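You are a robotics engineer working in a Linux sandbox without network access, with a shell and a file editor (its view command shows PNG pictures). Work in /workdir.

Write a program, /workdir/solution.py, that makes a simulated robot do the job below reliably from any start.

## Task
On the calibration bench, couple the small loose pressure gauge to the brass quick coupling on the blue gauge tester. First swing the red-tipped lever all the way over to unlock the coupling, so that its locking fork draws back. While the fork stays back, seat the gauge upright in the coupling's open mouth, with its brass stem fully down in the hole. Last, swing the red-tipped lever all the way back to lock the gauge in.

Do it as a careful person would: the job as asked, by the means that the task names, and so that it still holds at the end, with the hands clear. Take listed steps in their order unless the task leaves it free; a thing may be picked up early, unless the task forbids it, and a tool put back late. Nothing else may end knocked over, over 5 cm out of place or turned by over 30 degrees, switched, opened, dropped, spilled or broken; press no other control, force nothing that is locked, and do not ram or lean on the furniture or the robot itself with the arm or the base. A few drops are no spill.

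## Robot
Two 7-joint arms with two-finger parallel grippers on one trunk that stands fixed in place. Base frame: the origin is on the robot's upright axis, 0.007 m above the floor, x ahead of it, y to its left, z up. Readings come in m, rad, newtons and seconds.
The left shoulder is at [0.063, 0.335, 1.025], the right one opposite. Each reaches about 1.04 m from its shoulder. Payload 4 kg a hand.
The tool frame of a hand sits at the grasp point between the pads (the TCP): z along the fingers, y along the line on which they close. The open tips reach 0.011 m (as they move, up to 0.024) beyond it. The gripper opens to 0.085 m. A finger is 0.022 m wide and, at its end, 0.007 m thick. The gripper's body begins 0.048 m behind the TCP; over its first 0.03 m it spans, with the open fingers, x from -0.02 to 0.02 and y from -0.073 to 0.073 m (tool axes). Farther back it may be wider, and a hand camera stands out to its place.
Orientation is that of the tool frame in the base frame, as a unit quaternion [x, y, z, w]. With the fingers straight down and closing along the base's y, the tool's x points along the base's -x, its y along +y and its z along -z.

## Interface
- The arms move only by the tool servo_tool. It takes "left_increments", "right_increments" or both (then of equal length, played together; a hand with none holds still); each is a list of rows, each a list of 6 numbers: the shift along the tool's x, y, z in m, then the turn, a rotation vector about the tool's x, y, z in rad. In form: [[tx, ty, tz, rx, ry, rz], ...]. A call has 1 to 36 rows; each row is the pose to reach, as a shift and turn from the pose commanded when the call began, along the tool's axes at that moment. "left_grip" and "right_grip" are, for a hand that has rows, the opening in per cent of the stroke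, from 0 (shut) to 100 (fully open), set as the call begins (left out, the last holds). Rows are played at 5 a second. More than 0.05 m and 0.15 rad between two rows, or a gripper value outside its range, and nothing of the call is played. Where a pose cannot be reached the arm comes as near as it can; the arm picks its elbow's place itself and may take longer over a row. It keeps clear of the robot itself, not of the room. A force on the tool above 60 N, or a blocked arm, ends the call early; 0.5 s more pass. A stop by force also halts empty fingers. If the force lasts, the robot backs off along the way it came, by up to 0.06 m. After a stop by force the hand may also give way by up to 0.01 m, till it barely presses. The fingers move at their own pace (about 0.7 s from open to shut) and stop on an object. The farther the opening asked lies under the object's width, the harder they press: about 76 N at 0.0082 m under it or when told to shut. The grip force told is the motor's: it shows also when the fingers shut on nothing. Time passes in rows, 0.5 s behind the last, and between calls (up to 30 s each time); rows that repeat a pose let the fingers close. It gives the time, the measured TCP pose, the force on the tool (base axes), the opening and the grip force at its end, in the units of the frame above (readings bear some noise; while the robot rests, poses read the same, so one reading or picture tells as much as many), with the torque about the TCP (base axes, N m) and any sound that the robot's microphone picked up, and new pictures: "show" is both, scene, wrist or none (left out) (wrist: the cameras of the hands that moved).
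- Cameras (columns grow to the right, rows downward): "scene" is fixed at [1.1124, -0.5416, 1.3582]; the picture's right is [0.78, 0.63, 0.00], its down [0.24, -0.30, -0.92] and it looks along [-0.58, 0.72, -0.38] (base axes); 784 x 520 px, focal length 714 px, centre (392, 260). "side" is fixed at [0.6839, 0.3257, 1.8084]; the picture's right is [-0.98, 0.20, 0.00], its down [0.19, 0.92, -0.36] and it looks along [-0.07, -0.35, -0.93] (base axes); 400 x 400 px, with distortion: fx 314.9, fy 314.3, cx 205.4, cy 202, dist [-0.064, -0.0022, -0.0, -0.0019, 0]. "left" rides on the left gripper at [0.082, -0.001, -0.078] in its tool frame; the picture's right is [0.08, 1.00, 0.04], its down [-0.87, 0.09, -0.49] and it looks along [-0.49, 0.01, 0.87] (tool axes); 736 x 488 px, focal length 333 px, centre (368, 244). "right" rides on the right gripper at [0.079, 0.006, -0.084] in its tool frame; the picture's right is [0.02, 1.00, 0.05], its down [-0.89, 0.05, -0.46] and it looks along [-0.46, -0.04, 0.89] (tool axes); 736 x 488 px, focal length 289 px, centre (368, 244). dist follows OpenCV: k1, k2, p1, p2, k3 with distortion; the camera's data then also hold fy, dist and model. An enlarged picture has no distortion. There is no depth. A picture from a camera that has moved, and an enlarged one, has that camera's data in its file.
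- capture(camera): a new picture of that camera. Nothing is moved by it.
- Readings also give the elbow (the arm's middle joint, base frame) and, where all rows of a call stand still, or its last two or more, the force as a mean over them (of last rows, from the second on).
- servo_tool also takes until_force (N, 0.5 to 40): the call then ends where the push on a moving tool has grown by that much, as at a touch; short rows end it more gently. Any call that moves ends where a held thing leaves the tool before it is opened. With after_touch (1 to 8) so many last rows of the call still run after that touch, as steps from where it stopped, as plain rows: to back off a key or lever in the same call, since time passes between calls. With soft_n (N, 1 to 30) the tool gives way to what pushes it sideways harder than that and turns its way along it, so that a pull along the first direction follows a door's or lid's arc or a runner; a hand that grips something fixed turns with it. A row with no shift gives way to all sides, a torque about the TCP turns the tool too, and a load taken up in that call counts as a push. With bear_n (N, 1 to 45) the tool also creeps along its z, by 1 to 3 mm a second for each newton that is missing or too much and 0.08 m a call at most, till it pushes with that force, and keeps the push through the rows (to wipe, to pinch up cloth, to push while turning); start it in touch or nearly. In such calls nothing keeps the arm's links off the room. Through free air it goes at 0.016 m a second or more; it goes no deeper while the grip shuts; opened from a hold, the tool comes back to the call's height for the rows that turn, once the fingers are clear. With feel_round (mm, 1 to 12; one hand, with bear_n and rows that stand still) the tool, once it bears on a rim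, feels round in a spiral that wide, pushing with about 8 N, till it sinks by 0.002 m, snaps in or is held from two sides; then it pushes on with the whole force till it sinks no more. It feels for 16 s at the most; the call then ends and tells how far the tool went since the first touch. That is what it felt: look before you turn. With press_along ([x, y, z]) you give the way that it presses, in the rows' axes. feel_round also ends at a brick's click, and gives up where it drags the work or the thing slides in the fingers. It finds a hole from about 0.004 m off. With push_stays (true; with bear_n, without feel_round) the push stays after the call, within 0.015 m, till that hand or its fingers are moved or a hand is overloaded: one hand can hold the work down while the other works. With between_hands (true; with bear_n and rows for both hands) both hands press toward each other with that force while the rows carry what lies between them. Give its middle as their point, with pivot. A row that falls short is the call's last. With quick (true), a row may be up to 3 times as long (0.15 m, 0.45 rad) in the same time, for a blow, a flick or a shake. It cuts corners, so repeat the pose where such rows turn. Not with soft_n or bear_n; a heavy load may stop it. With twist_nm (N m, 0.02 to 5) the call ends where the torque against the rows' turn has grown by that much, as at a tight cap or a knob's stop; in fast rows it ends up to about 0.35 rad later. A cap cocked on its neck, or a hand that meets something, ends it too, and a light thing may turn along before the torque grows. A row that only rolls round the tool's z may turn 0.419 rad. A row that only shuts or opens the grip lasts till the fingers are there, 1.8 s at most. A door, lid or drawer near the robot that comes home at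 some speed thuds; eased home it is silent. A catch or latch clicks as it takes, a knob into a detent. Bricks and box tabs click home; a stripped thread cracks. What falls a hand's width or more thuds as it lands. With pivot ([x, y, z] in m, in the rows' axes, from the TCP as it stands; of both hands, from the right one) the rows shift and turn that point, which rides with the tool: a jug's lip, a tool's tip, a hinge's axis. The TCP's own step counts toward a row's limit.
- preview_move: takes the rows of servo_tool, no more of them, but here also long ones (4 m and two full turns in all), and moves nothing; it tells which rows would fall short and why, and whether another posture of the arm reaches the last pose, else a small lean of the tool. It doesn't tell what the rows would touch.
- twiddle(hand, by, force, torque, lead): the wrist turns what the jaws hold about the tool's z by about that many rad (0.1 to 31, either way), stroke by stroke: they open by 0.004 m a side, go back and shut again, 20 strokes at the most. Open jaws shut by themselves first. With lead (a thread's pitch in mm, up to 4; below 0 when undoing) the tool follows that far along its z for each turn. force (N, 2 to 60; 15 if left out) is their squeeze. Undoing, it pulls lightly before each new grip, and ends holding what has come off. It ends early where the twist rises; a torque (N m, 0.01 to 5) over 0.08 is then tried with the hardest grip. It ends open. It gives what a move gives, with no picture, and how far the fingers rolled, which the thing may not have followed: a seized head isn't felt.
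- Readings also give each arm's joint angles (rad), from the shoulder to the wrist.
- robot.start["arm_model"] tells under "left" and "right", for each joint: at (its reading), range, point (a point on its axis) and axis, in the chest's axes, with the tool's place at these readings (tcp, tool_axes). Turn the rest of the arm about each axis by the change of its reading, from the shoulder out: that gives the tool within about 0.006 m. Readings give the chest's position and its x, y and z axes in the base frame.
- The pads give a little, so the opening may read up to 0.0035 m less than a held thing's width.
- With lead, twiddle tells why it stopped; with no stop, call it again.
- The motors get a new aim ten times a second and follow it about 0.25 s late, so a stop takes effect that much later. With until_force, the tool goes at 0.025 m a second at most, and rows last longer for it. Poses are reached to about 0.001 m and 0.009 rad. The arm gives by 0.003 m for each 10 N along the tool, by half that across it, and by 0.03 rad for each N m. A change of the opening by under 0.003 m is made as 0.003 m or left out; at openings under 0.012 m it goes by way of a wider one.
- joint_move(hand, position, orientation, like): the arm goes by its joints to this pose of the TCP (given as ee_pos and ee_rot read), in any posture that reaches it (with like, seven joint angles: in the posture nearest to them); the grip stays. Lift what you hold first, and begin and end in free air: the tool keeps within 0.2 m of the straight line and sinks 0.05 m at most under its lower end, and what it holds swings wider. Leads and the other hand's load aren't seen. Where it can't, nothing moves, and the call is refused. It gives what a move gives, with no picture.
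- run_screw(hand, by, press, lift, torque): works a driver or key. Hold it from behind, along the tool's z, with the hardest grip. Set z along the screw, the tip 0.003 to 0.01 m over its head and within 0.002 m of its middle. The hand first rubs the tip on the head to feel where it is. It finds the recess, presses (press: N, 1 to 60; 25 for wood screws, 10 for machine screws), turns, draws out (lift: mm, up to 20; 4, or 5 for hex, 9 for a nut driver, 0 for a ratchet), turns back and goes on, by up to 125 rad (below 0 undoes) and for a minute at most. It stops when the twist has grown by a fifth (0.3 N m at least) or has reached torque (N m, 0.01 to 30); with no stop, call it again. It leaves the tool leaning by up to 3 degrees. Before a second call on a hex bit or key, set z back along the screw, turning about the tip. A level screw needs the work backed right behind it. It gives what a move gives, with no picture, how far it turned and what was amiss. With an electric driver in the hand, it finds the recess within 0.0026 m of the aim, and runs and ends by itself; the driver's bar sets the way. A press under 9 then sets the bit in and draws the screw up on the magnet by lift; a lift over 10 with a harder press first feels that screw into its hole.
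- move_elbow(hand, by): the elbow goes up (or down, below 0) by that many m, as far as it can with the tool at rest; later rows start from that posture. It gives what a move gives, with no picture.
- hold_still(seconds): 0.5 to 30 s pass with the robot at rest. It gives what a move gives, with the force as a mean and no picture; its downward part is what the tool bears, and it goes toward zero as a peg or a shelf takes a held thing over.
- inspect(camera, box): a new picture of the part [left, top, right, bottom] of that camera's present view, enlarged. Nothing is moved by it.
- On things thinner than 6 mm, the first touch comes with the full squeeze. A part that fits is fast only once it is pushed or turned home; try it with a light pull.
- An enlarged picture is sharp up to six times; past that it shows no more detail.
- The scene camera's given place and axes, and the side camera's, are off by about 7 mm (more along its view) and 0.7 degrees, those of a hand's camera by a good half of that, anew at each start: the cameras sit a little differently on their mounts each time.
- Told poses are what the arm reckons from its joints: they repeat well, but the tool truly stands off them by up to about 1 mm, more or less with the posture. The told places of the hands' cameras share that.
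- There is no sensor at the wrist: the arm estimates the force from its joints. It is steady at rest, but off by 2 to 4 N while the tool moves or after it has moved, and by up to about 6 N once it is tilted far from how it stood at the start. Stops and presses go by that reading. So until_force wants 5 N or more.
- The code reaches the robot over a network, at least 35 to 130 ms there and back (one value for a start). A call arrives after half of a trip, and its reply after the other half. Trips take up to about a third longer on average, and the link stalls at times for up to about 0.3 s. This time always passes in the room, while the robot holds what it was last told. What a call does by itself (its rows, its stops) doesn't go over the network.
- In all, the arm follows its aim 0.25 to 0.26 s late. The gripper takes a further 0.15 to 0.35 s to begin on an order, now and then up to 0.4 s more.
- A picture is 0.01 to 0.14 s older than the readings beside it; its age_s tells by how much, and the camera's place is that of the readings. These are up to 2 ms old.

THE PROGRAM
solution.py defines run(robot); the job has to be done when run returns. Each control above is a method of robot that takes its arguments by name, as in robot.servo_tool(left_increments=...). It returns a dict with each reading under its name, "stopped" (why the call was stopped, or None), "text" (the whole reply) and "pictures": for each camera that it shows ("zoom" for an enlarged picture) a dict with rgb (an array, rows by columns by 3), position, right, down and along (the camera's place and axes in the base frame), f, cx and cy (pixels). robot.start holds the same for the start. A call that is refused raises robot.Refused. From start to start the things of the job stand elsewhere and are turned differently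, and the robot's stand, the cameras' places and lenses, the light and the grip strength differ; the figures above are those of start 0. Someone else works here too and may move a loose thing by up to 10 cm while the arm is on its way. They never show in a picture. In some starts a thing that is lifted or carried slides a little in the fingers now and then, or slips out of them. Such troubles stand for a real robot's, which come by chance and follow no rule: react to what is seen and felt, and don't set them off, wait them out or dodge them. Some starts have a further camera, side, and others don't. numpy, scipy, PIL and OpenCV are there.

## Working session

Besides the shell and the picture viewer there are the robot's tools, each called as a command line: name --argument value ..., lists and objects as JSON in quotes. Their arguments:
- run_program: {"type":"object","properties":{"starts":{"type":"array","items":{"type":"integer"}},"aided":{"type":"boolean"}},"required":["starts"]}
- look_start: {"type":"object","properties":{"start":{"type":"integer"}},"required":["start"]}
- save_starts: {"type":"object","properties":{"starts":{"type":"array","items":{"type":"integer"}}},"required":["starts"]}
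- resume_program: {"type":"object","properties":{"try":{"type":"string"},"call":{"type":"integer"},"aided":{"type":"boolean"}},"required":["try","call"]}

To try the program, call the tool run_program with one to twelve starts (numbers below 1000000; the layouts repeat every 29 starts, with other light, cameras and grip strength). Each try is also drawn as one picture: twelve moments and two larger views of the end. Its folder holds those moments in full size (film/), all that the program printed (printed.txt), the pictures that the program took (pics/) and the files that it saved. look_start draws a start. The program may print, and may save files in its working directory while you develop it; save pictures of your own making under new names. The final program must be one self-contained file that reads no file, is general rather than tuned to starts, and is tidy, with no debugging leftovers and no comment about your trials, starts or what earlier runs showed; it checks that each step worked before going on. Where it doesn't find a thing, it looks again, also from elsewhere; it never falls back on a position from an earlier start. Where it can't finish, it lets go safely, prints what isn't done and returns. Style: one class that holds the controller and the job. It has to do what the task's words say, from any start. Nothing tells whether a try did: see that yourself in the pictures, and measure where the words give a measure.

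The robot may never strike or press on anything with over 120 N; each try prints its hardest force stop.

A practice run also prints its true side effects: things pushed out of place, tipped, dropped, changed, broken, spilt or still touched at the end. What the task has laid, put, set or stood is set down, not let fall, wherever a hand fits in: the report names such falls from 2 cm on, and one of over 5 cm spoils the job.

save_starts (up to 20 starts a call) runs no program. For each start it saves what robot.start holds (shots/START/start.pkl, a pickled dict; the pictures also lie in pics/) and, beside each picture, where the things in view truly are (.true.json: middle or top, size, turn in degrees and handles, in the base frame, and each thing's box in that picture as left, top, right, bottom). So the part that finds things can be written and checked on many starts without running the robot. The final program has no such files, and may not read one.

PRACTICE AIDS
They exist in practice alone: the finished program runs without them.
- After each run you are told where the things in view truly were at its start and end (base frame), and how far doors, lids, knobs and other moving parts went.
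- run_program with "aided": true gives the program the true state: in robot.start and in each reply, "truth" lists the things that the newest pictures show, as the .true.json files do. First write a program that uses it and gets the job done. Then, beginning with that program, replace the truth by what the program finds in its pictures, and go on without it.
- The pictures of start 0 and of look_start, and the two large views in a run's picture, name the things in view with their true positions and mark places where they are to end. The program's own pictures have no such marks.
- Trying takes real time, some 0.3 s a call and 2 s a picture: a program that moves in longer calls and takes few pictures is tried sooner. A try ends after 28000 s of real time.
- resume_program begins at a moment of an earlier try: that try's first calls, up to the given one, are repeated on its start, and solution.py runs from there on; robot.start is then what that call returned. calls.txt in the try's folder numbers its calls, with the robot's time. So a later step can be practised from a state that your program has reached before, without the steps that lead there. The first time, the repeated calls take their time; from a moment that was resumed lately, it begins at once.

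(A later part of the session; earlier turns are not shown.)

```bash
cd /workdir; sed -n '420,850p' solution.py
```

```text
            for m in matches:
                points = apply(frame @ first, m.points)
                pixels = project(m.view, points)
                slope = np.column_stack([((project(m.view, points + axis * 1e-5) - pixels)
                                          * m.across).sum(1) * 1e5 for axis in (X, Y, Z)])
                slope = np.hstack([slope, np.cross(points - frame[:3, 3], slope) * 20]) @ free.T
                miss = m.offset - ((pixels - m.pixels) * m.across).sum(1, keepdims=True)
                width = np.maximum(blur * m.scale, 0.7)
                vote = m.strength * np.exp(-0.5 * (miss / width[:, None]) ** 2)
                weight = vote / (vote.sum(1, keepdims=True) + 0.3) / width[:, None] ** 2
                normal += slope.T @ (slope * weight.sum(1, keepdims=True))
                pull += slope.T @ (weight * miss).sum(1)
                support.append(vote.max(1))
            change = 1.5 * np.linalg.solve(normal, pull) @ free
            frame = pose(frame[:3, 3] + change[:3], turn(change[3:] * 20) @ frame[:3, :3])
        share = np.concatenate([*support, np.zeros(10)]).mean()
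    return frame, share


def best_of(fits):
    return max(fits, key=lambda fit: fit[1], default=(None, 0.0))


def aligned(views, edges_of, frame):
    """The views, each shifted so that it shows the model exactly where `frame` says."""
    shifted_views = []
    for view in views:
        nudges = grid_of((-0.0012, 0, 0.0012), (-0.0012, 0, 0.0012), 0) @ view.frame[:3, :3].T
        seen, _ = best_of([fit_pose([view], edges_of, shifted(frame, nudge), SHIFT, (0.001, 0.0005, 0.0003))
                           for nudge in nudges])
        points = edges_of(frame, view)[:, :3]
        miss = project(view, apply(seen @ inverse(frame), points)) - project(view, points)
        centre = view.centre + miss.sum(0) / max(len(miss), 1)
        shifted_views.append(SimpleNamespace(**{**vars(view), "centre": centre}))
    return shifted_views


def visible_edges(solids, spacing, screens=()):
    """The edges of a model for fit_pose, without those that it hides itself or that `screens` hide."""
    def edges_of(frame, view):
        there = placed(frame, solids)
        edges = outline(there, view.eye, spacing)
        edges = edges[sight_of(view, edges[:, :3])[1]]
        return edges[in_sight(edges[:, :3], view.eye, [*there, *screens])]
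    return edges_of


# ---------------------------------------------------------------- finding the things

def grid_of(*ranges):
    return np.stack(np.meshgrid(*ranges), -1).reshape(-1, len(ranges))


def camera_correction(views, tool):
    """How a hand's camera truly sits, from its views of the open fingers, and how well they fit."""
    pads = pad_edges()

    def edges_of(frame, _):
        return move_edges(frame, pads)

    fits = [fit_pose(views, edges_of, tool @ pose(0.004 * way), SHIFT, (0.003, 0.0015, 0.0008, 0.0004))
            for way in (0 * X, X, -X, Y, -Y, Z, -Z)]
    seen, share = fit_pose(views, edges_of, best_of(fits)[0], ANY_WAY, (0.0004, 0.0002, 0.0001))
    camera = views[0].frame
    return inverse(camera) @ tool @ inverse(seen) @ camera, share


def search_tester(views):
    """The tester's frame and how well it fits: a brass coupling at its place on a blue body."""
    blue = grid_of(np.linspace(-105, 60, 6), (-38, -10, 20, 50, 160, 190, 240), 57) / 1000
    other = np.vstack([grid_of(np.linspace(-150, 120, 6), (-95, 300), 5), grid_of((-150, 150), (0, 200), 5),
                       grid_of(np.linspace(-200, 10, 8), 100, 120)]) / 1000
    brass = np.array([(0, 0, 80), (0, 0, 100), (0, 30, 80), (0, 30, 95), (11, 200, 90), (11, 200, 130)]) / 1000
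    red = np.array([apply(lever_frame(np.eye(4), angle * DEG), np.outer((0.048, 0.055, 0.062), Z))
                    for angle in range(0, 81, 10)])
    origins = [at_height(view, ray, bench + 0.09) - Z * 0.09 + shift
               for view in views for bench in np.arange(0.72, 0.99, 0.02)
               for ray in brass_rays(view, bench + 0.09, 0.012, 0.09)
               for shift in grid_of((-0.015, 0, 0.015), (-0.025, -0.01, 0.005), 0)]
    origins = np.reshape(origins, (-1, 3))
    around = grid_of((-0.05, 0, 0.05), (-0.05, 0, 0.05), 0.057)
    origins = origins[colour_share(views, "blue", origins[:, None] + around) > 0.2]
    guesses = []
    for yaw in np.arange(-90, 91, 5) * DEG if len(origins) else ():
        def share(colour, points):
            return colour_share(views, colour, origins[:, None] + points @ turn(-Z * yaw))

        score = (share("blue", blue) - share("blue", other) + share("brass", brass)
                 + 0.5 * np.max([share("red", tip) for tip in red], axis=0))
        guesses.append((pose(origins[score.argmax()], turn(Z * yaw)), score.max()))
    edges_of = visible_edges(FIXED_PARTS + COUPLING, 0.012)
    return best_of([fit_pose(views, edges_of, guess, UPRIGHT, (0.012, 0.008, 0.005, 0.003, 0.002, 0.0015))
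                    for guess, score in sorted(guesses, key=lambda guess: -guess[1])[:3] if score > 0.9])


def mouth_edges(tester, view):
    """The edges round the coupling's mouth, for fit_pose."""
    return np.vstack([visible_edges(SLEEVE, 0.001)(tester, view), outline(placed(tester, HOLE), view.eye, 0.001)])


def search_lever(views, tester):
    """The lever's angle and the share of its tip that is seen red there."""
    angles = np.arange(-10, 91) * DEG
    tip = grid_of((-0.005, 0, 0.005), 0, np.linspace(0.043, 0.067, 7))
    redness = colour_share(views, "red", np.array([apply(lever_frame(tester, a), tip) for a in angles]))
    edges_of = visible_edges(LEVER, 0.002)
    near = angles[redness >= 0.8 * redness.max()]
    support = [edge_support(views, edges_of, lever_frame(tester, angle), 0.0007) for angle in near]
    return near[np.argmax(support)], redness.max()


def edge_support(views, edges_of, frame, blur):
    return fit_pose(views, edges_of, frame, FIXED, [blur])[1]


def edge_pixels(view):
    return cv2.Canny(view.smooth.astype(np.uint8), 25, 50, L2gradient=True) > 0


def clutter_points(views, bench):
    """Points on the edges of what stands on the bench, from the height at which the views agree."""
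    heights = bench + np.arange(-0.06, 0.32, 0.004)
    patch = grid_of((-2, 0, 2), (-2, 0, 2))
    clouds = []
    for view in views:
        pixels = np.argwhere(edge_pixels(view) & (view.free_depth > 1))[::2, ::-1]
        pixels = (pixels[in_frame(view, pixels, 3), None] + patch).astype(np.float32)[:30000]
        own, rays = cv2.remap(view.smooth, pixels, None, cv2.INTER_LINEAR), ray_through(view, pixels)
        costs = []
        for height in heights:
            points, misses = at_height(view, rays, height), []
            for other in views:
                if other is not view:
                    miss = own - cv2.remap(other.smooth, project(other, points).astype(np.float32), None,
                                           cv2.INTER_LINEAR, borderValue=(999, 999, 999))
                    misses.append(np.abs(miss).reshape(len(miss), -1).mean(1))
            costs.append(np.sort(misses, axis=0)[:3].mean(0))
        best, costs = np.argmin(costs, axis=0), np.array(costs)
        rival = np.where(np.abs(np.arange(len(heights))[:, None] - best) > 4, costs, np.inf).min(0)
        sure = (costs.min(0) < 0.7 * rival) & (costs.min(0) < 4 + 0.4 * own.std(1).mean(1))
        clouds.append(at_height(view, rays[:, 4], heights[best, None])[sure & (heights[best] > bench + 0.008)])
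    points = np.vstack(clouds)
    witnesses = sum(cKDTree(cloud).query(points)[0] < 0.005 for cloud in clouds)
    return points[witnesses >= 3]


def search_probes(views, places):
    """The frames of the probes that stand at any of these places."""
    hits, count = 0, 2
    for view in views:
        fronts = places + 0.018 * unit((view.eye - places) * (1, 1, 0))
        where, shown = sight_of(view, fronts[:, None] + grid_of(0, (-0.008, 0.008), (0.12, 0.127, 0.134)))
        hits, count = hits + (view.pale[where] & shown).sum(1), count + shown.sum(1)
    places = places[np.argsort(-hits / count)[:np.count_nonzero(hits > 0.4 * count)]]
    probes = []
    while len(places):
        probe, share = fit_pose(views, visible_edges(PROBE_HEAD, 0.005), pose(places[0]), SHIFT[:2],
                                (0.005, 0.003, 0.0015))
        if share > 0.27:
            probes.append(probe)
        places = places[np.linalg.norm(places - places[0], axis=1) > 0.035]
    return probes


def edge_nearness(view, width):
    """For eight directions, how much nearer than its neighbours each pixel is to an edge of it."""
    du, dv = view.slopes
    across = np.arctan2(2 * (du * dv).sum(2), (du ** 2 - dv ** 2).sum(2)) / 2
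    edges, maps = edge_pixels(view), []
    for way in np.arange(8) * np.pi / 8:
        others = ~(edges & (np.abs(np.cos(across - way)) < 0.34))
        near = np.exp(-0.5 * (np.minimum(cv2.distanceTransform(others.astype(np.uint8), cv2.DIST_L2, 3), 999)
                              / width) ** 2)
        maps.append(near - 0.7 * cv2.blur(near, (int(16 * width),) * 2))
    return np.dstack(maps)


def likeliest_cases(views, centres, normals):
    """Of many places and directions for the gauge's case, a few whose rims lie best on edges."""
    score = np.zeros(len(centres))
    angle = np.arange(24) * 150 * DEG + np.arange(24) // 12 * 15 * DEG
    side = np.repeat([1.0, -1.0], 12)
    for view in views if len(centres) else ():
        nearness = edge_nearness(view, max(1.0, 0.003 * view.f / max(np.median(depth_in(view, centres)), 0.15)))
        for part in np.array_split(np.arange(len(centres)), len(centres) // 4000 + 1):
            normal = normals[part, None]
            across = unit(np.cross(normal, (0.3, 0.5, 0.81)))
            out = across * np.cos(angle)[:, None] + np.cross(normal, across) * np.sin(angle)[:, None]
            face = normal * side[:, None]
            rim = centres[part, None] + out * CASE_RADIUS + face * CASE_DEPTH / 2
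            way = project(view, rim + np.cross(normal, out) * 1e-3) - project(view, rim)
            way = np.rint(np.arctan2(way[..., 1], way[..., 0]) * 8 / np.pi).astype(int) % 8
            where, shown = sight_of(view, rim)
            shown &= np.maximum(*(np.einsum("...i,...i", v, view.eye - rim) for v in (out, face))) > 0
            score[part] += (nearness[(*where, way)] * shown).sum(1) / np.maximum(shown.sum(1), 14)
        keep = np.argsort(-score)[:max(len(score) // 4, 20000)]
        centres, normals, score = centres[keep], normals[keep], score[keep]
    cases = []
    while len(centres) and len(cases) < 6:
        across = unit(np.cross(normals[0], (0.01, 0.02, 1)))
        cases.append(pose(centres[0], np.column_stack([across, normals[0], np.cross(across, normals[0])])))
        apart = (np.linalg.norm(centres - centres[0], axis=1) > 0.02) | (np.abs(normals @ normals[0]) < 0.8)
        centres, normals = centres[apart], normals[apart]
    return cases


def resting_cases(places):
    """Middles and normals of the case where the gauge stands, leans or lies at these places."""
    sideways = [level(yaw) for yaw in np.arange(12) * 15 * DEG]
    rests = [(height, normal) for height in (STEM_END, CASE_RADIUS) for normal in sideways]
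    rests.append((CASE_DEPTH / 2, Z))
    return (np.vstack([places + Z * height for height, _ in rests]),
            np.repeat([normal for _, normal in rests], len(places), axis=0))


def cases_by_brass(views, bench, on_tester):
    """Middles and normals of the case all round each small brass thing that three views agree on."""
    stems = np.vstack([at_height(view, brass_rays(view, bench, 0.003, 0.03), height)
                       for view in views for height in bench + np.arange(0, 0.15, 0.004)])
    stems = stems[distance_to(on_tester, stems) > 0.002]
    stems = stems[colour_share(views, "brass", stems[:, None]) >= 0.5]
    stems = stems[sum(sight_of(view, stems)[1] for view in views) >= 3]
    axes = Rotation.random(5000, random_state=0).as_matrix()
    centres = []
    while len(stems) and len(centres) < 12:
        near = np.linalg.norm(stems - stems[0], axis=1) < 0.02
        centres.append(stems[near].mean(0) + axes[:, :, 2] * np.linspace(0.044, 0.064, len(axes))[:, None])
        stems = stems[~near]
    return np.reshape(centres, (-1, 3)), np.tile(axes[:, :, 1], (len(centres), 1))


def fit_case(views, rough, screens, blurs=(0.003, 0.002, 0.001, 0.0005)):
    """The frame of the gauge's case, whichever way its dial faces, and how well it fits."""
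    edges_of = visible_edges(CASE, 0.003, screens)
    fits = [fit_pose(views, edges_of, rough @ pose(axes=turn(Z * flip)), ANY_WAY, blurs) for flip in (0, np.pi)]
    return max(fits, key=lambda fit: fit[1] + dial_evidence(views, fit[0]))


def dial_evidence(views, case):
    """Above zero if the views show marks on the dial's side of this case and none on its back."""
    face = np.array([radius * turn(Y * angle) @ X
                     for radius, angle in grid_of(np.arange(0.008, 0.025, 0.002), np.arange(0, 360, 12) * DEG)])
    evidence = 0.0
    for view in views:
        facing = unit(apply(inverse(case), view.eye))[1]
        where, shown = sight_of(view, apply(case, face + Y * np.sign(facing) * CASE_DEPTH / 2))
        marked = np.hypot(*(np.linalg.norm(slope[where], axis=1) for slope in view.slopes)) > 6
        if abs(facing) > 0.25 and shown.any():
            evidence += facing * (min(marked[shown].mean(), 0.3) - 0.15)
    return evidence / len(views)


def fit_stem(views, case, screens, free=ANY_WAY):
    """The gauge's frame, found by turning its case till the stem fits, and how well the stem fits."""
    frames = np.array([case @ pose(axes=turn(Y * spin)) for spin in np.arange(0, 360, 1.5) * DEG])
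    stem = np.outer((-0.041, -0.046, -0.051, -0.064, -0.066), Z)
    brass = colour_share(views, "brass", np.array([apply(frame, stem) for frame in frames]))
    edges_of = visible_edges(STEM, 0.001, [*screens, *placed(case, CASE)])
    gauge, _ = best_of([(frame, edge_support(views, edges_of, frame, 0.0008) + 0.2 * share)
                        for frame, share in zip(frames, brass) if share > 0.3 * brass.max()])
    if gauge is None:
        return case, 0.0
    gauge, _ = fit_pose(views, visible_edges(CASE + STEM, 0.001, screens), gauge, free, (0.0008, 0.0005, 0.0003))
    return gauge, edge_support(views, edges_of, gauge, 0.0005)


def upright(frame):
    """The frame with its z axis up and its y axis as nearly kept as can be."""
    return pose(frame[:3, 3], turn(Z * (heading(frame[:3, 1]) - np.pi / 2)))


# ---------------------------------------------------------------- choosing grips and postures

def grip_on(place, closing, pointing, short, width, cost, squeeze=0.005):
    """A way to hold a thing: the tool in the thing's frame, with the TCP `short` of `place`."""
    axes = np.column_stack([np.cross(closing, pointing), closing, pointing])
    return SimpleNamespace(tool=pose(place - pointing * short, axes), cost=cost, width=width,
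                           opening=round(width + 0.016, 3), closed=width - squeeze)


def gauge_grips():
    """Grips on the case, by its two faces or across its rim, that leave the stem free."""
    grips = []
    for side, swing in grid_of((1, -1), np.arange(-180, 180, 10) * DEG):
        grips += [grip_on(0 * X, Y * side, turn(Y * swing) @ -Z, short, CASE_DEPTH, cost)
                  for short, cost in ((0.005, 0.0), (0.018, 1.2))]
        pointing = turn(X * swing) @ -Z
        near_edge = -Y * np.sign(pointing[1]) * 0.007
        depths = [(0 * X, 0.002, 1.1), (0 * X, 0.007 + 0.008 * pointing[1] ** 2, 1.5), (near_edge, 0.005, 3.0)]
        for slant in np.arange(-60, 61, 15) * DEG:
            spin = turn(Y * slant)
            grips += [grip_on(place, spin @ X * side, spin @ pointing, short, 2 * CASE_RADIUS, cost + 2 * slant ** 2)
                      for place, short, cost in depths]
    return [grip for grip in grips
            if distance_to(STEM, apply(grip.tool, hand_balls(grip.opening)[:, :3])).min() > 0.01]


def bench_costs(grip):
    """For each way in which the gauge rests, the cost of how near this grip comes to the bench."""
    balls = move_balls(grip.tool, hand_balls(grip.opening))
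    return tightness(np.array([(apply(rest, balls[:, :3])[:, 2] - balls[:, 3]).min() for rest in RESTS]))


def lever_grips():
    """Grips on the lever's red tip."""
    return [grip_on(Z * TIP_RADIUS, turn(Z * spin) @ -Y, turn(Z * spin) @ turn(Y * swing) @ -Z, short,
                    TIP_WIDTH, 0.5 * spin ** 2 + 60 * short, squeeze=TIP_WIDTH)
            for spin, swing, short in grid_of(np.arange(-90, 91, 15) * DEG, np.arange(-100, 101, 10) * DEG,
                                              (0.006, 0.013))]


def fingertip_touches():
    """Tool poses in which the shut fingertips rest on a level face at the origin."""
    return np.array([pose(Z * TIP_HALF_WIDTH * np.sin(tilt), tool_axes(azimuth, tilt)) @ pose(-Z * SHUT_TIP)
                     for azimuth, tilt in grid_of(np.arange(-90, 91, 15) * DEG, np.arange(0, 73, 8) * DEG)])


def raised_elbow(wrist):
    """The elbow's highest place for a place of the wrist, both counted from the shoulder."""
    reach, out = np.linalg.norm(wrist, axis=-1, keepdims=True), unit(wrist)
    part = (UPPER_ARM ** 2 - FOREARM ** 2 + reach ** 2) / (2 * reach)
    return out * part + unit(Z - out * out[..., 2:]) * np.sqrt(np.maximum(UPPER_ARM ** 2 - part ** 2, 0))


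def arm_strain(shoulder, tools):
    """How awkward tool poses are for an arm with its elbow up; infinite where out of reach."""
    pointing = tools[..., :3, 2]
    wrist = tools[..., :3, 3] - pointing * WRIST - shoulder
    reach, forearm = np.linalg.norm(wrist, axis=-1), unit(wrist - raised_elbow(wrist))
    straight = (forearm * pointing).sum(-1, keepdims=True)
    top = np.cross(forearm, unit(np.cross(Z, wrist)))
    top = top - (forearm + pointing) * (top * pointing).sum(-1, keepdims=True) / np.maximum(1 + straight, 1e-6)
    bend = np.arccos(np.clip(straight[..., 0], -1, 1))
    roll = np.arccos(np.clip((top * tools[..., :3, 0]).sum(-1), -1, 1))
    spread = np.hypot(wrist[..., 0], wrist[..., 1])
    strain = ((np.maximum(np.abs(reach - 0.52) - 0.1, 0) / 0.06) ** 2 + (np.maximum(0.3 - spread, 0) / 0.1) ** 2
              + (bend / 1.3) ** 4 + (roll / 1.2) ** 2)
    possible = (reach > 0.32) & (reach < 0.71) & (spread > 0.17) & (wrist[..., 0] > 0.05) & (bend < 1.9) & (roll < 2.7)
    return np.where(possible, strain, np.inf)


def within_reach(shoulder, tool):
    """The tool pose, shifted if its wrist would be too near to the shoulder or too far from it."""
    wrist = apply(tool, -Z * WRIST) - shoulder
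    return shifted(tool, unit(wrist) * np.clip(np.linalg.norm(wrist), 0.32, 0.71) - wrist)


def tightness(clearance, ample=0.015):
    """The cost of passing something this closely."""
    return np.where(clearance > 0.0015, np.maximum(ample / np.maximum(clearance, 1e-4) - 1, 0), np.inf)


def cheapest(bounds, examine, slack=0.0):
    """The result and cost of the best option, to within `slack`.

    `bounds` are the costs known beforehand; examine(index) gives a result and a further cost.
    """
    best, least = None, np.inf
    for index in np.argsort(bounds):
        if bounds[index] + slack >= least:
            break
        result, extra = examine(index)
        if bounds[index] + extra < least:
            best, least = result, bounds[index] + extra
    return best, least


# ---------------------------------------------------------------- the controller and the job

HANDS = ("left", "right")
OTHER = {"left": "right", "right": "left"}
SIDE = {"left": 1, "right": -1}
STAND_OFF = 0.06  # how far from a grip the last, straight stretch begins
HOVER = 0.014  # how far over the coupling's mouth the stem is lined up
LEVER_SLACK = 4.5 * DEG  # how far from a stop the lever may seem in a picture
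REGRIP_COST = 8  # the cost of setting the gauge down on the way, to take it otherwise
SETBACKS, REPEATS = 12, 4  # the job is given up after so many setbacks, or so many of one kind


class GaugeJob:
    """Unlocks the tester's coupling, seats the loose gauge in it and locks it again."""

    def __init__(self, robot):
        self.robot = robot
        self.readings = dict(robot.start)
        chest = pose(robot.start["chest position"], np.transpose(robot.start["chest axes"]))
        self.shoulder = {hand: apply(chest, robot.start["arm_model"][hand]["point"][1]) for hand in HANDS}
        self.lens = {hand: robot.start["pictures"][hand] for hand in HANDS}
        self.mount = {hand: inverse(self.tool(hand)) @ camera_pose(self.lens[hand]) for hand in HANDS}
        self.correction = {hand: np.eye(4) for hand in HANDS}
        self.tester = None  # the tester's frame
        self.lever = LOCKED  # the lever's angle from upright
        self.gauge = None  # the gauge's frame while it rests at a known place
        self.last_seen = None  # where the gauge was last known to be
        self.held = None  # for a held gauge: the hand, the grip, its frame in the hand and where it was taken
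        self.probes = []  # solids round the temperature probes, which topple at a touch
        self.clutter = None  # points on the other things on the bench
        self.gauge_grips, self.lever_grips = gauge_grips(), lever_grips()
        self.seat_plans = {}
        self.failures = {hand: [] for hand in HANDS}  # tool poses at which a move or a grip has failed

    # ------------------------------------------------------------ the job

    def run(self):
        steps = [("finding the tester and the gauge", self.look_around),
                 ("unlocking the coupling", lambda: self.swing_lever(UNLOCKED)),
                 ("seating the gauge", self.seat_gauge),
                 ("locking the gauge in", self.lock_gauge)]
        setbacks = []
        while steps and len(setbacks) < SETBACKS and max(map(setbacks.count, setbacks), default=0) < REPEATS:
            try:
                steps[0][1]()
                steps.pop(0)
            except (RuntimeError, self.robot.Refused) as trouble:
                setbacks.append(str(trouble))
                self.clear_hands()
        if steps:
            print(f"Not done: {', '.join(name for name, _ in steps)} ({setbacks[-1]}).")
        if not self.clear_hands():
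            print("Not done: drawing the hands back.")

    def look_around(self):
        for hand in HANDS:
            self.swing_arm(hand, 0.0)
        for hand in HANDS:
            self.calibrate(hand)
        self.find_tester()
        self.find_gauge()
        self.inspect_coupling(self.nearest_hand(self.tester[:3, 3]))

    def lock_gauge(self):
```

```bash
cd /workdir; cp solution.py dev/final_v2.py; rm -rf dev/src_v2; cp -r src dev/src_v2; python3 -c "import ast;ast.parse(open('solution.py').read());print('ok')"; md5sum solution.py
```

```text
ok
581d7dd18158f507d0aac0b6bb126119  solution.py
```

run_program --starts '[251,252,253,254,255,256,257,258,259,260,261,262]'

```text
start 251: the program ran to its end; ended at 408 s after 203 calls; force stops 0; side effects: none; picture: runs/044_start251/film.png
truly, at the start (base frame, m): gauge comparator port lock middle [0.808, 0.005, 0.95], turned to 80.0 degrees (shut 0.0, open 80.0); pressure gauge middle [0.583, -0.234, 0.911], turned -87.0 degrees; gauge comparator test port top [0.844, 0.058, 0.96], turned -94.0 degrees; gauge comparator screw pump middle [0.598, 0.177, 1.002], turned to -0.0 degrees (shut 0.0, open 3600.0); temperature probe middle [0.615, -0.365, 0.938], turned -82.0 degrees; temperature probe middle [0.681, -0.252, 0.938], turned -44.0 degrees; temperature probe middle [0.676, -0.317, 0.938], turned -118.0 degrees; gauge comparator vent valve middle [0.744, 0.276, 0.928], turned to 0.0 degrees (shut 0.0, open 90.0); dry block calibrator power switch middle [0.772, -0.275, 0.909], turned to -0.0 degrees (shut 0.0, open 56.0)
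truly, at the end (base frame, m): gauge comparator port lock middle [0.808, 0.005, 0.95], turned to 80.0 degrees (shut 0.0, open 80.0); pressure gauge middle [0.844, 0.058, 1.011], turned -24.0 degrees; gauge comparator test port top [0.844, 0.058, 0.96], turned -94.0 degrees; temperature probe middle [0.615, -0.365, 0.938], turned -82.0 degrees; temperature probe middle [0.676, -0.317, 0.938], turned -118.0 degrees; temperature probe middle [0.681, -0.252, 0.938], turned -44.0 degrees; gauge comparator screw pump middle [0.598, 0.177, 1.002], turned to -0.0 degrees (shut 0.0, open 3600.0)
truly, parts that move: gauge comparator port lock turns from 0 (shut) to 80 (open) degrees: 80 at the start, -0 to 80 on the way, 80 at the end; gauge comparator screw pump turns from 0 (shut) to 3600 (open) degrees: -0 at the start, -0 to -0 on the way, -0 at the end; gauge comparator vent valve turns from 0 (shut) to 90 (open) degrees: 0 at the start, 0 to 0 on the way, 0 at the end; dry block calibrator power switch turns from 0 (shut) to 56 (open) degrees: -0 at the start, -0 to -0 on the way, -0 at the end; dry block calibrator heat knob turns from 0 (shut) to 120 (open) degrees: 0 at the start, 0 to 0 on the way, 0 at the end; gauge comparator locking fork slides from 0 (shut) to 18 (open) mm: 18 at the start, 0 to 18 on the way, 18 at the end; calibration bench gauges drawer slides from 0 (shut) to 326 (open) mm: 0 at the start, 0 to 0 on the way, 0 at the end; vibration calibrator power switch turns from 0 (shut) to 56 (open) degrees: -0 at the start, -0 to -0 on the way, -0 at the end

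start 252: the program ran to its end; ended at 389 s after 202 calls; force stops 0; side effects: none; picture: runs/044_start252/film.png
truly, at the start (base frame, m): gauge comparator port lock middle [0.773, -0.03, 0.947], turned to 80.0 degrees (shut 0.0, open 80.0); pressure gauge middle [0.612, -0.009, 0.907], turned -126.0 degrees; gauge comparator test port top [0.806, 0.025, 0.956], turned -91.0 degrees; gauge comparator screw pump middle [0.552, 0.128, 0.998], turned to -0.0 degrees (shut 0.0, open 3600.0); temperature probe middle [0.633, -0.283, 0.934], turned -91.0 degrees; temperature probe middle [0.632, -0.353, 0.934], turned -91.0 degrees; gauge comparator vent valve middle [0.692, 0.236, 0.924], turned to 0.0 degrees (shut 0.0, open 90.0)
truly, at the end (base frame, m): gauge comparator port lock middle [0.773, -0.03, 0.947], turned to 80.0 degrees (shut 0.0, open 80.0); pressure gauge middle [0.806, 0.025, 1.007], turned -150.0 degrees; gauge comparator test port top [0.806, 0.025, 0.956], turned -91.0 degrees; temperature probe middle [0.632, -0.423, 0.934], turned -91.0 degrees; temperature probe middle [0.632, -0.353, 0.934], turned -91.0 degrees; temperature probe middle [0.633, -0.283, 0.934], turned -91.0 degrees
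truly, parts that move: gauge comparator port lock turns from 0 (shut) to 80 (open) degrees: 80 at the start, -0 to 80 on the way, 80 at the end; gauge comparator screw pump turns from 0 (shut) to 3600 (open) degrees: -0 at the start, -0 to -0 on the way, -0 at the end; gauge comparator vent valve turns from 0 (shut) to 90 (open) degrees: 0 at the start, 0 to 0 on the way, 0 at the end; dry block calibrator power switch turns from 0 (shut) to 56 (open) degrees: -0 at the start, -0 to -0 on the way, -0 at the end; dry block calibrator heat knob turns from 0 (shut) to 120 (open) degrees: 0 at the start, 0 to 0 on the way, 0 at the end; gauge comparator locking fork slides from 0 (shut) to 18 (open) mm: 18 at the start, -0 to 18 on the way, 18 at the end; calibration bench gauges drawer slides from 0 (shut) to 326 (open) mm: 0 at the start, 0 to 0 on the way, 0 at the end

start 253: the program ran to its end; ended at 406 s after 206 calls; force stops 0; side effects: none; picture: runs/044_start253/film.png
truly, at the start (base frame, m): gauge comparator port lock middle [0.757, 0.221, 0.95], turned to 80.0 degrees (shut 0.0, open 80.0); pressure gauge middle [0.908, 0.069, 0.91], turned 156.0 degrees; gauge comparator test port top [0.783, 0.28, 0.959], turned -83.0 degrees; temperature probe middle [0.666, 0.003, 0.937], turned -76.0 degrees; temperature probe middle [0.677, -0.077, 0.937], turned -101.0 degrees; temperature probe middle [0.666, -0.187, 0.937], turned -83.0 degrees; gauge comparator screw pump middle [0.518, 0.35, 1.001], turned to -0.0 degrees (shut 0.0, open 3600.0); dry block calibrator power switch middle [0.775, -0.061, 0.909], turned to -0.0 degrees (shut 0.0, open 56.0); dry block calibrator heat knob middle [0.786, -0.124, 0.911], turned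 to 0.0 degrees (shut 0.0, open 120.0)
truly, at the end (base frame, m): gauge comparator port lock middle [0.757, 0.221, 0.95], turned to 80.0 degrees (shut 0.0, open 80.0); pressure gauge middle [0.782, 0.28, 1.01], turned 177.0 degrees; gauge comparator test port top [0.783, 0.28, 0.959], turned -83.0 degrees; gauge comparator screw pump middle [0.518, 0.35, 1.001], turned to -0.0 degrees (shut 0.0, open 3600.0); temperature probe middle [0.666, -0.187, 0.937], turned -83.0 degrees; gauge comparator vent valve middle [0.643, 0.475, 0.927], turned to 0.0 degrees (shut 0.0, open 90.0)
truly, parts that move: gauge comparator port lock turns from 0 (shut) to 80 (open) degrees: 80 at the start, -0 to 80 on the way, 80 at the end; gauge comparator screw pump turns from 0 (shut) to 3600 (open) degrees: -0 at the start, -0 to -0 on the way, -0 at the end; dry block calibrator power switch turns from 0 (shut) to 56 (open) degrees: -0 at the start, -0 to -0 on the way, -0 at the end; dry block calibrator heat knob turns from 0 (shut) to 120 (open) degrees: 0 at the start, 0 to 0 on the way, 0 at the end; gauge comparator locking fork slides from 0 (shut) to 18 (open) mm: 18 at the start, -0 to 18 on the way, 18 at the end; gauge comparator vent valve turns from 0 (shut) to 90 (open) degrees: 0 at the start, 0 to 0 on the way, 0 at the end; calibration bench gauges drawer slides from 0 (shut) to 326 (open) mm: 0 at the start, 0 to 0 on the way, 0 at the end; calibration bench sensors drawer slides from 0 (shut) to 326 (open) mm: 43.1 at the start, 43.1 to 43.1 on the way, 43.1 at the end

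start 254: the program ran to its end; ended at 320 s after 175 calls; force stops 0; side effects: none; picture: runs/044_start254/film.png
truly, at the start (base frame, m): gauge comparator port lock middle [0.589, 0.54, 0.948], turned to 80.0 degrees (shut 0.0, open 80.0); pressure gauge middle [0.59, 0.387, 0.909], turned -136.0 degrees; gauge comparator test port top [0.573, 0.603, 0.958], turned -45.0 degrees; gauge comparator screw pump middle [0.322, 0.491, 1.0], turned to -0.0 degrees (shut 0.0, open 3600.0); gauge comparator locking fork middle [0.564, 0.611, 0.968], slid to 0.018 (shut 0.0, open 0.018); gauge comparator vent valve middle [0.341, 0.667, 0.926], turned to 0.0 degrees (shut 0.0, open 90.0); temperature probe middle [0.674, 0.264, 0.936], turned -45.0 degrees; temperature probe middle [0.724, 0.215, 0.936], turned -45.0 degrees; temperature probe middle [0.774, 0.166, 0.936], turned -45.0 degrees
truly, at the end (base frame, m): gauge comparator port lock middle [0.589, 0.54, 0.948], turned to 80.0 degrees (shut 0.0, open 80.0); pressure gauge middle [0.573, 0.602, 1.009], turned -155.0 degrees; gauge comparator test port top [0.573, 0.603, 0.958], turned -45.0 degrees; gauge comparator screw pump middle [0.322, 0.491, 1.0], turned to -0.0 degrees (shut 0.0, open 3600.0); gauge comparator locking fork middle [0.564, 0.611, 0.968], slid to 0.018 (shut 0.0, open 0.018); gauge comparator vent valve middle [0.341, 0.667, 0.926], turned to 0.0 degrees (shut 0.0, open 90.0)
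truly, parts that move: gauge comparator port lock turns from 0 (shut) to 80 (open) degrees: 80 at the start, -0 to 80 on the way, 80 at the end; gauge comparator screw pump turns from 0 (shut) to 3600 (open) degrees: -0 at the start, -0 to -0 on the way, -0 at the end; gauge comparator locking fork slides from 0 (shut) to 18 (open) mm: 18 at the start, -0 to 18 on the way, 18 at the end; gauge comparator vent valve turns from 0 (shut) to 90 (open) degrees: 0 at the start, 0 to 0 on the way, 0 at the end; dry block calibrator power switch turns from 0 (shut) to 56 (open) degrees: -0 at the start, -0 to -0 on the way, -0 at the end; dry block calibrator heat knob turns from 0 (shut) to 120 (open) degrees: 0 at the start, 0 to 0 on the way, 0 at the end; calibration bench gauges drawer slides from 0 (shut) to 326 (open) mm: 0 at the start, 0 to 0 on the way, 0 at the end; calibration bench sensors drawer slides from 0 (shut) to 326 (open) mm: 0 at the start, 0 to 0 on the way, 0 at the end

start 255: the program ran to its end; ended at 464 s after 244 calls; force stops 0; side effects: none; picture: runs/044_start255/film.png
truly, at the start (base frame, m): gauge comparator port lock middle [0.806, -0.02, 0.942], turned to 80.0 degrees (shut 0.0, open 80.0); pressure gauge middle [0.575, -0.283, 0.902], turned 98.0 degrees; gauge comparator test port top [0.841, 0.035, 0.951], turned -92.0 degrees; gauge comparator screw pump middle [0.59, 0.145, 0.993], turned to -0.0 degrees (shut 0.0, open 3600.0); temperature probe middle [0.638, -0.277, 0.929], turned -107.0 degrees; temperature probe middle [0.675, -0.341, 0.929], turned -99.0 degrees
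truly, at the end (base frame, m): gauge comparator port lock middle [0.806, -0.02, 0.942], turned to 80.0 degrees (shut 0.0, open 80.0); pressure gauge middle [0.84, 0.035, 1.002], turned 98.0 degrees; gauge comparator test port top [0.841, 0.035, 0.951], turned -92.0 degrees; temperature probe middle [0.653, -0.408, 0.929], turned -92.0 degrees; temperature probe middle [0.675, -0.341, 0.929], turned -99.0 degrees; temperature probe middle [0.638, -0.277, 0.929], turned -107.0 degrees; gauge comparator screw pump middle [0.59, 0.145, 0.993], turned to -0.0 degrees (shut 0.0, open 3600.0)
truly, parts that move: gauge comparator port lock turns from 0 (shut) to 80 (open) degrees: 80 at the start, -0 to 80 on the way, 80 at the end; gauge comparator screw pump turns from 0 (shut) to 3600 (open) degrees: -0 at the start, -0 to -0 on the way, -0 at the end; dry block calibrator power switch turns from 0 (shut) to 56 (open) degrees: -0 at the start, -0 to -0 on the way, -0 at the end; dry block calibrator heat knob turns from 0 (shut) to 120 (open) degrees: 0 at the start, 0 to 0 on the way, 0 at the end; gauge comparator locking fork slides from 0 (shut) to 18 (open) mm: 18 at the start, 0 to 18 on the way, 18 at the end; gauge comparator vent valve turns from 0 (shut) to 90 (open) degrees: 0 at the start, 0 to 0 on the way, 0 at the end; vibration calibrator power switch turns from 0 (shut) to 56 (open) degrees: -0 at the start, -0 to -0 on the way, -0 at the end; calibration bench adaptors drawer slides from 0 (shut) to 326 (open) mm: 0 at the start, 0 to 0 on the way, 0 at the end

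start 256: the program ran to its end; ended at 360 s after 201 calls; force stops 0; side effects: none; picture: runs/044_start256/film.png
truly, at the start (base frame, m): gauge comparator port lock middle [0.588, 0.479, 0.947], turned to 80.0 degrees (shut 0.0, open 80.0); pressure gauge middle [0.768, 0.508, 0.908], turned 81.0 degrees; gauge comparator test port top [0.578, 0.543, 0.957], turned -51.0 degrees; gauge comparator screw pump middle [0.318, 0.459, 0.999], turned to -0.0 degrees (shut 0.0, open 3600.0); gauge comparator locking fork middle [0.57, 0.553, 0.967], slid to 0.018 (shut 0.0, open 0.018); gauge comparator vent valve middle [0.355, 0.632, 0.925], turned to 0.0 degrees (shut 0.0, open 90.0); temperature probe middle [0.643, 0.196, 0.935], turned -51.0 degrees; temperature probe middle [0.687, 0.141, 0.935], turned -51.0 degrees; temperature probe middle [0.732, 0.087, 0.935], turned -51.0 degrees
truly, at the end (base frame, m): gauge comparator port lock middle [0.588, 0.479, 0.947], turned to 80.0 degrees (shut 0.0, open 80.0); pressure gauge middle [0.578, 0.542, 1.008], turned 99.0 degrees; gauge comparator test port top [0.578, 0.543, 0.957], turned -51.0 degrees; gauge comparator screw pump middle [0.318, 0.459, 0.999], turned to -0.0 degrees (shut 0.0, open 3600.0); gauge comparator locking fork middle [0.57, 0.553, 0.967], slid to 0.018 (shut 0.0, open 0.018); gauge comparator vent valve middle [0.355, 0.632, 0.925], turned to 0.0 degrees (shut 0.0, open 90.0)
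truly, parts that move: gauge comparator port lock turns from 0 (shut) to 80 (open) degrees: 80 at the start, -0 to 80 on the way, 80 at the end; gauge comparator screw pump turns from 0 (shut) to 3600 (open) degrees: -0 at the start, -0 to -0 on the way, -0 at the end; gauge comparator locking fork slides from 0 (shut) to 18 (open) mm: 18 at the start, -0 to 18 on the way, 18 at the end; gauge comparator vent valve turns from 0 (shut) to 90 (open) degrees: 0 at the start, 0 to 0 on the way, 0 at the end; dry block calibrator power switch turns from 0 (shut) to 56 (open) degrees: -0 at the start, -0 to -0 on the way, -0 at the end; dry block calibrator heat knob turns from 0 (shut) to 120 (open) degrees: 0 at the start, 0 to 0 on the way, 0 at the end; calibration bench gauges drawer slides from 0 (shut) to 326 (open) mm: 0 at the start, 0 to 0 on the way, 0 at the end; calibration bench sensors drawer slides from 0 (shut) to 326 (open) mm: 0 at the start, 0 to 0 on the way, 0 at the end

start 257: the program ran to its end; ended at 454 s after 233 calls; force stops 0; side effects: none; picture: runs/044_start257/film.png
truly, at the start (base frame, m): gauge comparator port lock middle [0.876, 0.049, 0.935], turned to 80.0 degrees (shut 0.0, open 80.0); pressure gauge middle [0.833, -0.139, 0.895], turned -148.0 degrees; gauge comparator test port top [0.907, 0.106, 0.944], turned -89.0 degrees; gauge comparator screw pump middle [0.65, 0.2, 0.986], turned to -0.0 degrees (shut 0.0, open 3600.0); temperature probe middle [0.744, -0.208, 0.922], turned -89.0 degrees; temperature probe middle [0.746, -0.278, 0.922], turned -89.0 degrees; temperature probe middle [0.747, -0.348, 0.922], turned -89.0 degrees
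truly, at the end (base frame, m): gauge comparator port lock middle [0.876, 0.049, 0.935], turned to 80.0 degrees (shut 0.0, open 80.0); pressure gauge middle [0.907, 0.105, 0.995], turned -128.0 degrees; gauge comparator test port top [0.907, 0.106, 0.944], turned -89.0 degrees; temperature probe middle [0.747, -0.348, 0.922], turned -89.0 degrees; temperature probe middle [0.746, -0.278, 0.922], turned -89.0 degrees; gauge comparator screw pump middle [0.65, 0.2, 0.986], turned to -0.0 degrees (shut 0.0, open 3600.0)
truly, parts that move: gauge comparator port lock turns from 0 (shut) to 80 (open) degrees: 80 at the start, -0 to 80 on the way, 80 at the end; gauge comparator screw pump turns from 0 (shut) to 3600 (open) degrees: -0 at the start, -0 to -0 on the way, -0 at the end; dry block calibrator power switch turns from 0 (shut) to 56 (open) degrees: -0 at the start, -0 to -0 on the way, -0 at the end; dry block calibrator heat knob turns from 0 (shut) to 120 (open) degrees: 0 at the start, 0 to 0 on the way, 0 at the end; gauge comparator locking fork slides from 0 (shut) to 18 (open) mm: 18 at the start, -0 to 18 on the way, 18 at the end; gauge comparator vent valve turns from 0 (shut) to 90 (open) degrees: 0 at the start, 0 to 0 on the way, 0 at the end; calibration bench gauges drawer slides from 0 (shut) to 326 (open) mm: 0 at the start, 0 to 0 on the way, 0 at the end; calibration bench sensors drawer slides from 0 (shut) to 326 (open) mm: 0 at the start, 0 to 0 on the way, 0 at the end

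start 258: the program ran to its end; ended at 465 s after 238 calls; force stops 0; side effects: none; picture: runs/044_start258/film.png
truly, at the start (base frame, m): gauge comparator port lock middle [0.8, 0.067, 0.942], turned to 80.0 degrees (shut 0.0, open 80.0); pressure gauge middle [0.797, -0.026, 0.902], turned -52.0 degrees; gauge comparator test port top [0.83, 0.124, 0.951], turned -88.0 degrees; gauge comparator screw pump middle [0.572, 0.214, 0.994], turned to -0.0 degrees (shut 0.0, open 3600.0); temperature probe middle [0.654, -0.159, 0.929], turned -84.0 degrees; temperature probe middle [0.645, -0.274, 0.929], turned -125.0 degrees; temperature probe middle [0.694, -0.235, 0.929], turned -102.0 degrees
truly, at the end (base frame, m): gauge comparator port lock middle [0.8, 0.067, 0.942], turned to 79.9 degrees (shut 0.0, open 80.0); pressure gauge middle [0.831, 0.124, 1.002], turned -18.0 degrees; gauge comparator test port top [0.83, 0.124, 0.951], turned -88.0 degrees; temperature probe middle [0.645, -0.274, 0.929], turned -125.0 degrees; gauge comparator screw pump middle [0.572, 0.214, 0.994], turned to -0.0 degrees (shut 0.0, open 3600.0); temperature probe middle [0.694, -0.235, 0.929], turned -102.0 degrees; temperature probe middle [0.654, -0.159, 0.929], turned -84.0 degrees
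truly, parts that move: gauge comparator port lock turns from 0 (shut) to 80 (open) degrees: 80 at the start, -0 to 80 on the way, 79.9 at the end; gauge comparator screw pump turns from 0 (shut) to 3600 (open) degrees: -0 at the start, -0 to -0 on the way, -0 at the end; gauge comparator vent valve turns from 0 (shut) to 90 (open) degrees: 0 at the start, 0 to 0 on the way, 0 at the end; dry block calibrator power switch turns from 0 (shut) to 56 (open) degrees: -0 at the start, -0 to -0 on the way, -0 at the end; dry block calibrator heat knob turns from 0 (shut) to 120 (open) degrees: 0 at the start, 0 to 0 on the way, 0 at the end; gauge comparator locking fork slides from 0 (shut) to 18 (open) mm: 18 at the start, -0 to 18 on the way, 18 at the end; calibration bench gauges drawer slides from 0 (shut) to 326 (open) mm: 37.9 at the start, 37.9 to 37.9 on the way, 37.9 at the end; calibration bench sensors drawer slides from 0 (shut) to 326 (open) mm: 0 at the start, 0 to 0 on the way, 0 at the end

start 259: the program ran to its end; ended at 422 s after 224 calls; force stops 0; side effects: none; picture: runs/044_start259/film.png
truly, at the start (base frame, m): gauge comparator port lock middle [0.875, 0.077, 0.943], turned to 80.0 degrees (shut 0.0, open 80.0); pressure gauge middle [0.921, -0.102, 0.903], turned -40.0 degrees; gauge comparator test port top [0.903, 0.136, 0.952], turned -85.0 degrees; gauge comparator screw pump middle [0.641, 0.215, 0.995], turned to -0.0 degrees (shut 0.0, open 3600.0)
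truly, at the end (base frame, m): gauge comparator port lock middle [0.875, 0.077, 0.943], turned to 80.0 degrees (shut 0.0, open 80.0); pressure gauge middle [0.903, 0.135, 1.003], turned 5.0 degrees; gauge comparator test port top [0.903, 0.136, 0.952], turned -85.0 degrees; temperature probe middle [0.769, -0.326, 0.93], turned -85.0 degrees; gauge comparator screw pump middle [0.641, 0.215, 0.995], turned to 0.0 degrees (shut 0.0, open 3600.0)
truly, parts that move: gauge comparator port lock turns from 0 (shut) to 80 (open) degrees: 80 at the start, -0 to 80 on the way, 80 at the end; gauge comparator screw pump turns from 0 (shut) to 3600 (open) degrees: -0 at the start, -0 to -0 on the way, 0 at the end; dry block calibrator power switch turns from 0 (shut) to 56 (open) degrees: -0 at the start, -0 to -0 on the way, -0 at the end; dry block calibrator heat knob turns from 0 (shut) to 120 (open) degrees: 0 at the start, 0 to 0 on the way, 0 at the end; gauge comparator locking fork slides from 0 (shut) to 18 (open) mm: 18 at the start, -0 to 18 on the way, 18 at the end; gauge comparator vent valve turns from 0 (shut) to 90 (open) degrees: 0 at the start, 0 to 0 on the way, 0 at the end; calibration bench gauges drawer slides from 0 (shut) to 326 (open) mm: 0 at the start, 0 to 0 on the way, 0 at the end; calibration bench sensors drawer slides from 0 (shut) to 326 (open) mm: 45.1 at the start, 45.1 to 45.1 on the way, 45.1 at the end

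start 260: the program ran to its end; ended at 357 s after 190 calls; force stops 0; side effects: none; picture: runs/044_start260/film.png
truly, at the start (base frame, m): gauge comparator port lock middle [0.892, -0.089, 0.933], turned to 80.0 degrees (shut 0.0, open 80.0); pressure gauge middle [0.927, -0.222, 0.893], turned 136.0 degrees; gauge comparator test port top [0.929, -0.036, 0.942], turned -94.0 degrees; gauge comparator screw pump middle [0.682, 0.084, 0.984], turned to -0.0 degrees (shut 0.0, open 3600.0); temperature probe middle [0.714, -0.28, 0.92], turned -79.0 degrees; temperature probe middle [0.702, -0.403, 0.92], turned -109.0 degrees
truly, at the end (base frame, m): gauge comparator port lock middle [0.892, -0.089, 0.933], turned to 80.0 degrees (shut 0.0, open 80.0); pressure gauge middle [0.929, -0.037, 0.993], turned 115.0 degrees; gauge comparator test port top [0.929, -0.036, 0.942], turned -94.0 degrees; temperature probe middle [0.702, -0.403, 0.92], turned -109.0 degrees; temperature probe middle [0.716, -0.5, 0.92], turned -100.0 degrees; temperature probe middle [0.714, -0.28, 0.92], turned -79.0 degrees
truly, parts that move: gauge comparator port lock turns from 0 (shut) to 80 (open) degrees: 80 at the start, -0 to 80 on the way, 80 at the end; gauge comparator screw pump turns from 0 (shut) to 3600 (open) degrees: -0 at the start, -0 to -0 on the way, -0 at the end; dry block calibrator power switch turns from 0 (shut) to 56 (open) degrees: -0 at the start, -0 to -0 on the way, -0 at the end; gauge comparator locking fork slides from 0 (shut) to 18 (open) mm: 18 at the start, -0 to 18 on the way, 18 at the end; dry block calibrator heat knob turns from 0 (shut) to 120 (open) degrees: 0 at the start, 0 to 0 on the way, 0 at the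 end; calibration bench gauges drawer slides from 0 (shut) to 326 (open) mm: 56 at the start, 56 to 56 on the way, 56 at the end; gauge comparator vent valve turns from 0 (shut) to 90 (open) degrees: 0 at the start, 0 to 0 on the way, 0 at the end; calibration bench sensors drawer slides from 0 (shut) to 326 (open) mm: 0 at the start, 0 to 0 on the way, 0 at the end

start 261: the program ran to its end; ended at 595 s after 294 calls; force stops 0; side effects: none; picture: runs/044_start261/film.png
truly, at the start (base frame, m): gauge comparator port lock middle [0.878, -0.002, 0.934], turned to 80.0 degrees (shut 0.0, open 80.0); pressure gauge middle [0.693, -0.002, 0.894], turned -176.0 degrees; gauge comparator test port top [0.909, 0.055, 0.943], turned -89.0 degrees; temperature probe middle [0.769, -0.213, 0.921], turned -42.0 degrees; temperature probe middle [0.732, -0.337, 0.921], turned -110.0 degrees; gauge comparator screw pump middle [0.652, 0.148, 0.985], turned to -0.0 degrees (shut 0.0, open 3600.0)
truly, at the end (base frame, m): gauge comparator port lock middle [0.878, -0.002, 0.934], turned to 80.0 degrees (shut 0.0, open 80.0); pressure gauge middle [0.908, 0.054, 0.994], turned 161.0 degrees; gauge comparator test port top [0.909, 0.055, 0.943], turned -89.0 degrees; temperature probe middle [0.732, -0.337, 0.921], turned -110.0 degrees; temperature probe middle [0.75, -0.454, 0.921], turned -111.0 degrees
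truly, parts that move: gauge comparator port lock turns from 0 (shut) to 80 (open) degrees: 80 at the start, -0 to 80 on the way, 80 at the end; gauge comparator screw pump turns from 0 (shut) to 3600 (open) degrees: -0 at the start, -0 to -0 on the way, -0 at the end; dry block calibrator power switch turns from 0 (shut) to 56 (open) degrees: -0 at the start, -0 to -0 on the way, -0 at the end; dry block calibrator heat knob turns from 0 (shut) to 120 (open) degrees: 0 at the start, 0 to 0 on the way, 0 at the end; gauge comparator locking fork slides from 0 (shut) to 18 (open) mm: 18 at the start, -0 to 18 on the way, 18 at the end; calibration bench gauges drawer slides from 0 (shut) to 326 (open) mm: 60 at the start, 60 to 60 on the way, 60 at the end; gauge comparator vent valve turns from 0 (shut) to 90 (open) degrees: 0 at the start, 0 to 0 on the way, 0 at the end; calibration bench sensors drawer slides from 0 (shut) to 326 (open) mm: 0 at the start, 0 to 0 on the way, 0 at the end

start 262: the program ran to its end; ended at 371 s after 204 calls; force stops 0; side effects: none; picture: runs/044_start262/film.png
truly, at the start (base frame, m): gauge comparator port lock middle [0.812, 0.179, 0.933], turned to 80.0 degrees (shut 0.0, open 80.0); pressure gauge middle [0.838, 0.128, 0.893], turned 21.0 degrees; gauge comparator test port top [0.841, 0.237, 0.942], turned -86.0 degrees; temperature probe middle [0.691, -0.083, 0.92], turned -86.0 degrees; temperature probe middle [0.696, -0.153, 0.92], turned -86.0 degrees; gauge comparator screw pump middle [0.58, 0.321, 0.984], turned to -0.0 degrees (shut 0.0, open 3600.0); temperature probe middle [0.7, -0.223, 0.92], turned -86.0 degrees
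truly, at the end (base frame, m): gauge comparator port lock middle [0.812, 0.179, 0.933], turned to 80.0 degrees (shut 0.0, open 80.0); pressure gauge middle [0.84, 0.236, 0.993], turned 4.0 degrees; gauge comparator test port top [0.841, 0.237, 0.942], turned -86.0 degrees; gauge comparator screw pump middle [0.58, 0.321, 0.984], turned to -0.0 degrees (shut 0.0, open 3600.0); temperature probe middle [0.7, -0.223, 0.92], turned -86.0 degrees
truly, parts that move: gauge comparator port lock turns from 0 (shut) to 80 (open) degrees: 80 at the start, -0 to 80 on the way, 80 at the end; gauge comparator screw pump turns from 0 (shut) to 3600 (open) degrees: -0 at the start, -0 to -0 on the way, -0 at the end; gauge comparator locking fork slides from 0 (shut) to 18 (open) mm: 18 at the start, 0 to 18 on the way, 18 at the end; gauge comparator vent valve turns from 0 (shut) to 90 (open) degrees: 0 at the start, 0 to 0 on the way, 0 at the end; dry block calibrator power switch turns from 0 (shut) to 56 (open) degrees: -0 at the start, -0 to -0 on the way, -0 at the end; dry block calibrator heat knob turns from 0 (shut) to 120 (open) degrees: 0 at the start, 0 to 0 on the way, 0 at the end; calibration bench gauges drawer slides from 0 (shut) to 326 (open) mm: 0 at the start, 0 to 0 on the way, 0 at the end; calibration bench sensors drawer slides from 0 (shut) to 326 (open) mm: 0 at the start, 0 to 0 on the way, 0 at the end
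```

```bash
cd /workdir; for d in runs/044_*; do echo "$d printed:$(wc -c < $d/printed.txt) captures:$(grep -c capture $d/calls.txt) inspects:$(grep -c inspect $d/calls.txt) capture calls: $(grep capture $d/calls.txt | cut -d' ' -f1 | tr '\n' ' ')"; done
```

```text
runs/044_start251 printed:0 captures:7 inspects:26 capture calls: 7 8 13 16 19 23 27 
runs/044_start252 printed:0 captures:7 inspects:26 capture calls: 7 8 13 16 20 24 28 
runs/044_start253 printed:0 captures:7 inspects:26 capture calls: 7 8 12 15 19 23 27 
runs/044_start254 printed:0 captures:7 inspects:25 capture calls: 7 8 13 16 21 24 30 
runs/044_start255 printed:0 captures:12 inspects:28 capture calls: 7 8 13 16 19 23 26 114 119 123 127 132 
runs/044_start256 printed:0 captures:9 inspects:26 capture calls: 7 8 11 12 18 21 26 29 36 
runs/044_start257 printed:0 captures:7 inspects:27 capture calls: 7 8 13 16 20 23 26 
runs/044_start258 printed:0 captures:7 inspects:34 capture calls: 7 8 13 16 20 25 29 
runs/044_start259 printed:0 captures:7 inspects:27 capture calls: 7 8 13 16 20 23 28 
runs/044_start260 printed:0 captures:7 inspects:26 capture calls: 7 8 13 16 19 23 26 
runs/044_start261 printed:0 captures:7 inspects:32 capture calls: 7 8 13 16 20 24 27 
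runs/044_start262 printed:0 captures:7 inspects:26 capture calls: 7 8 13 16 20 25 29 
```

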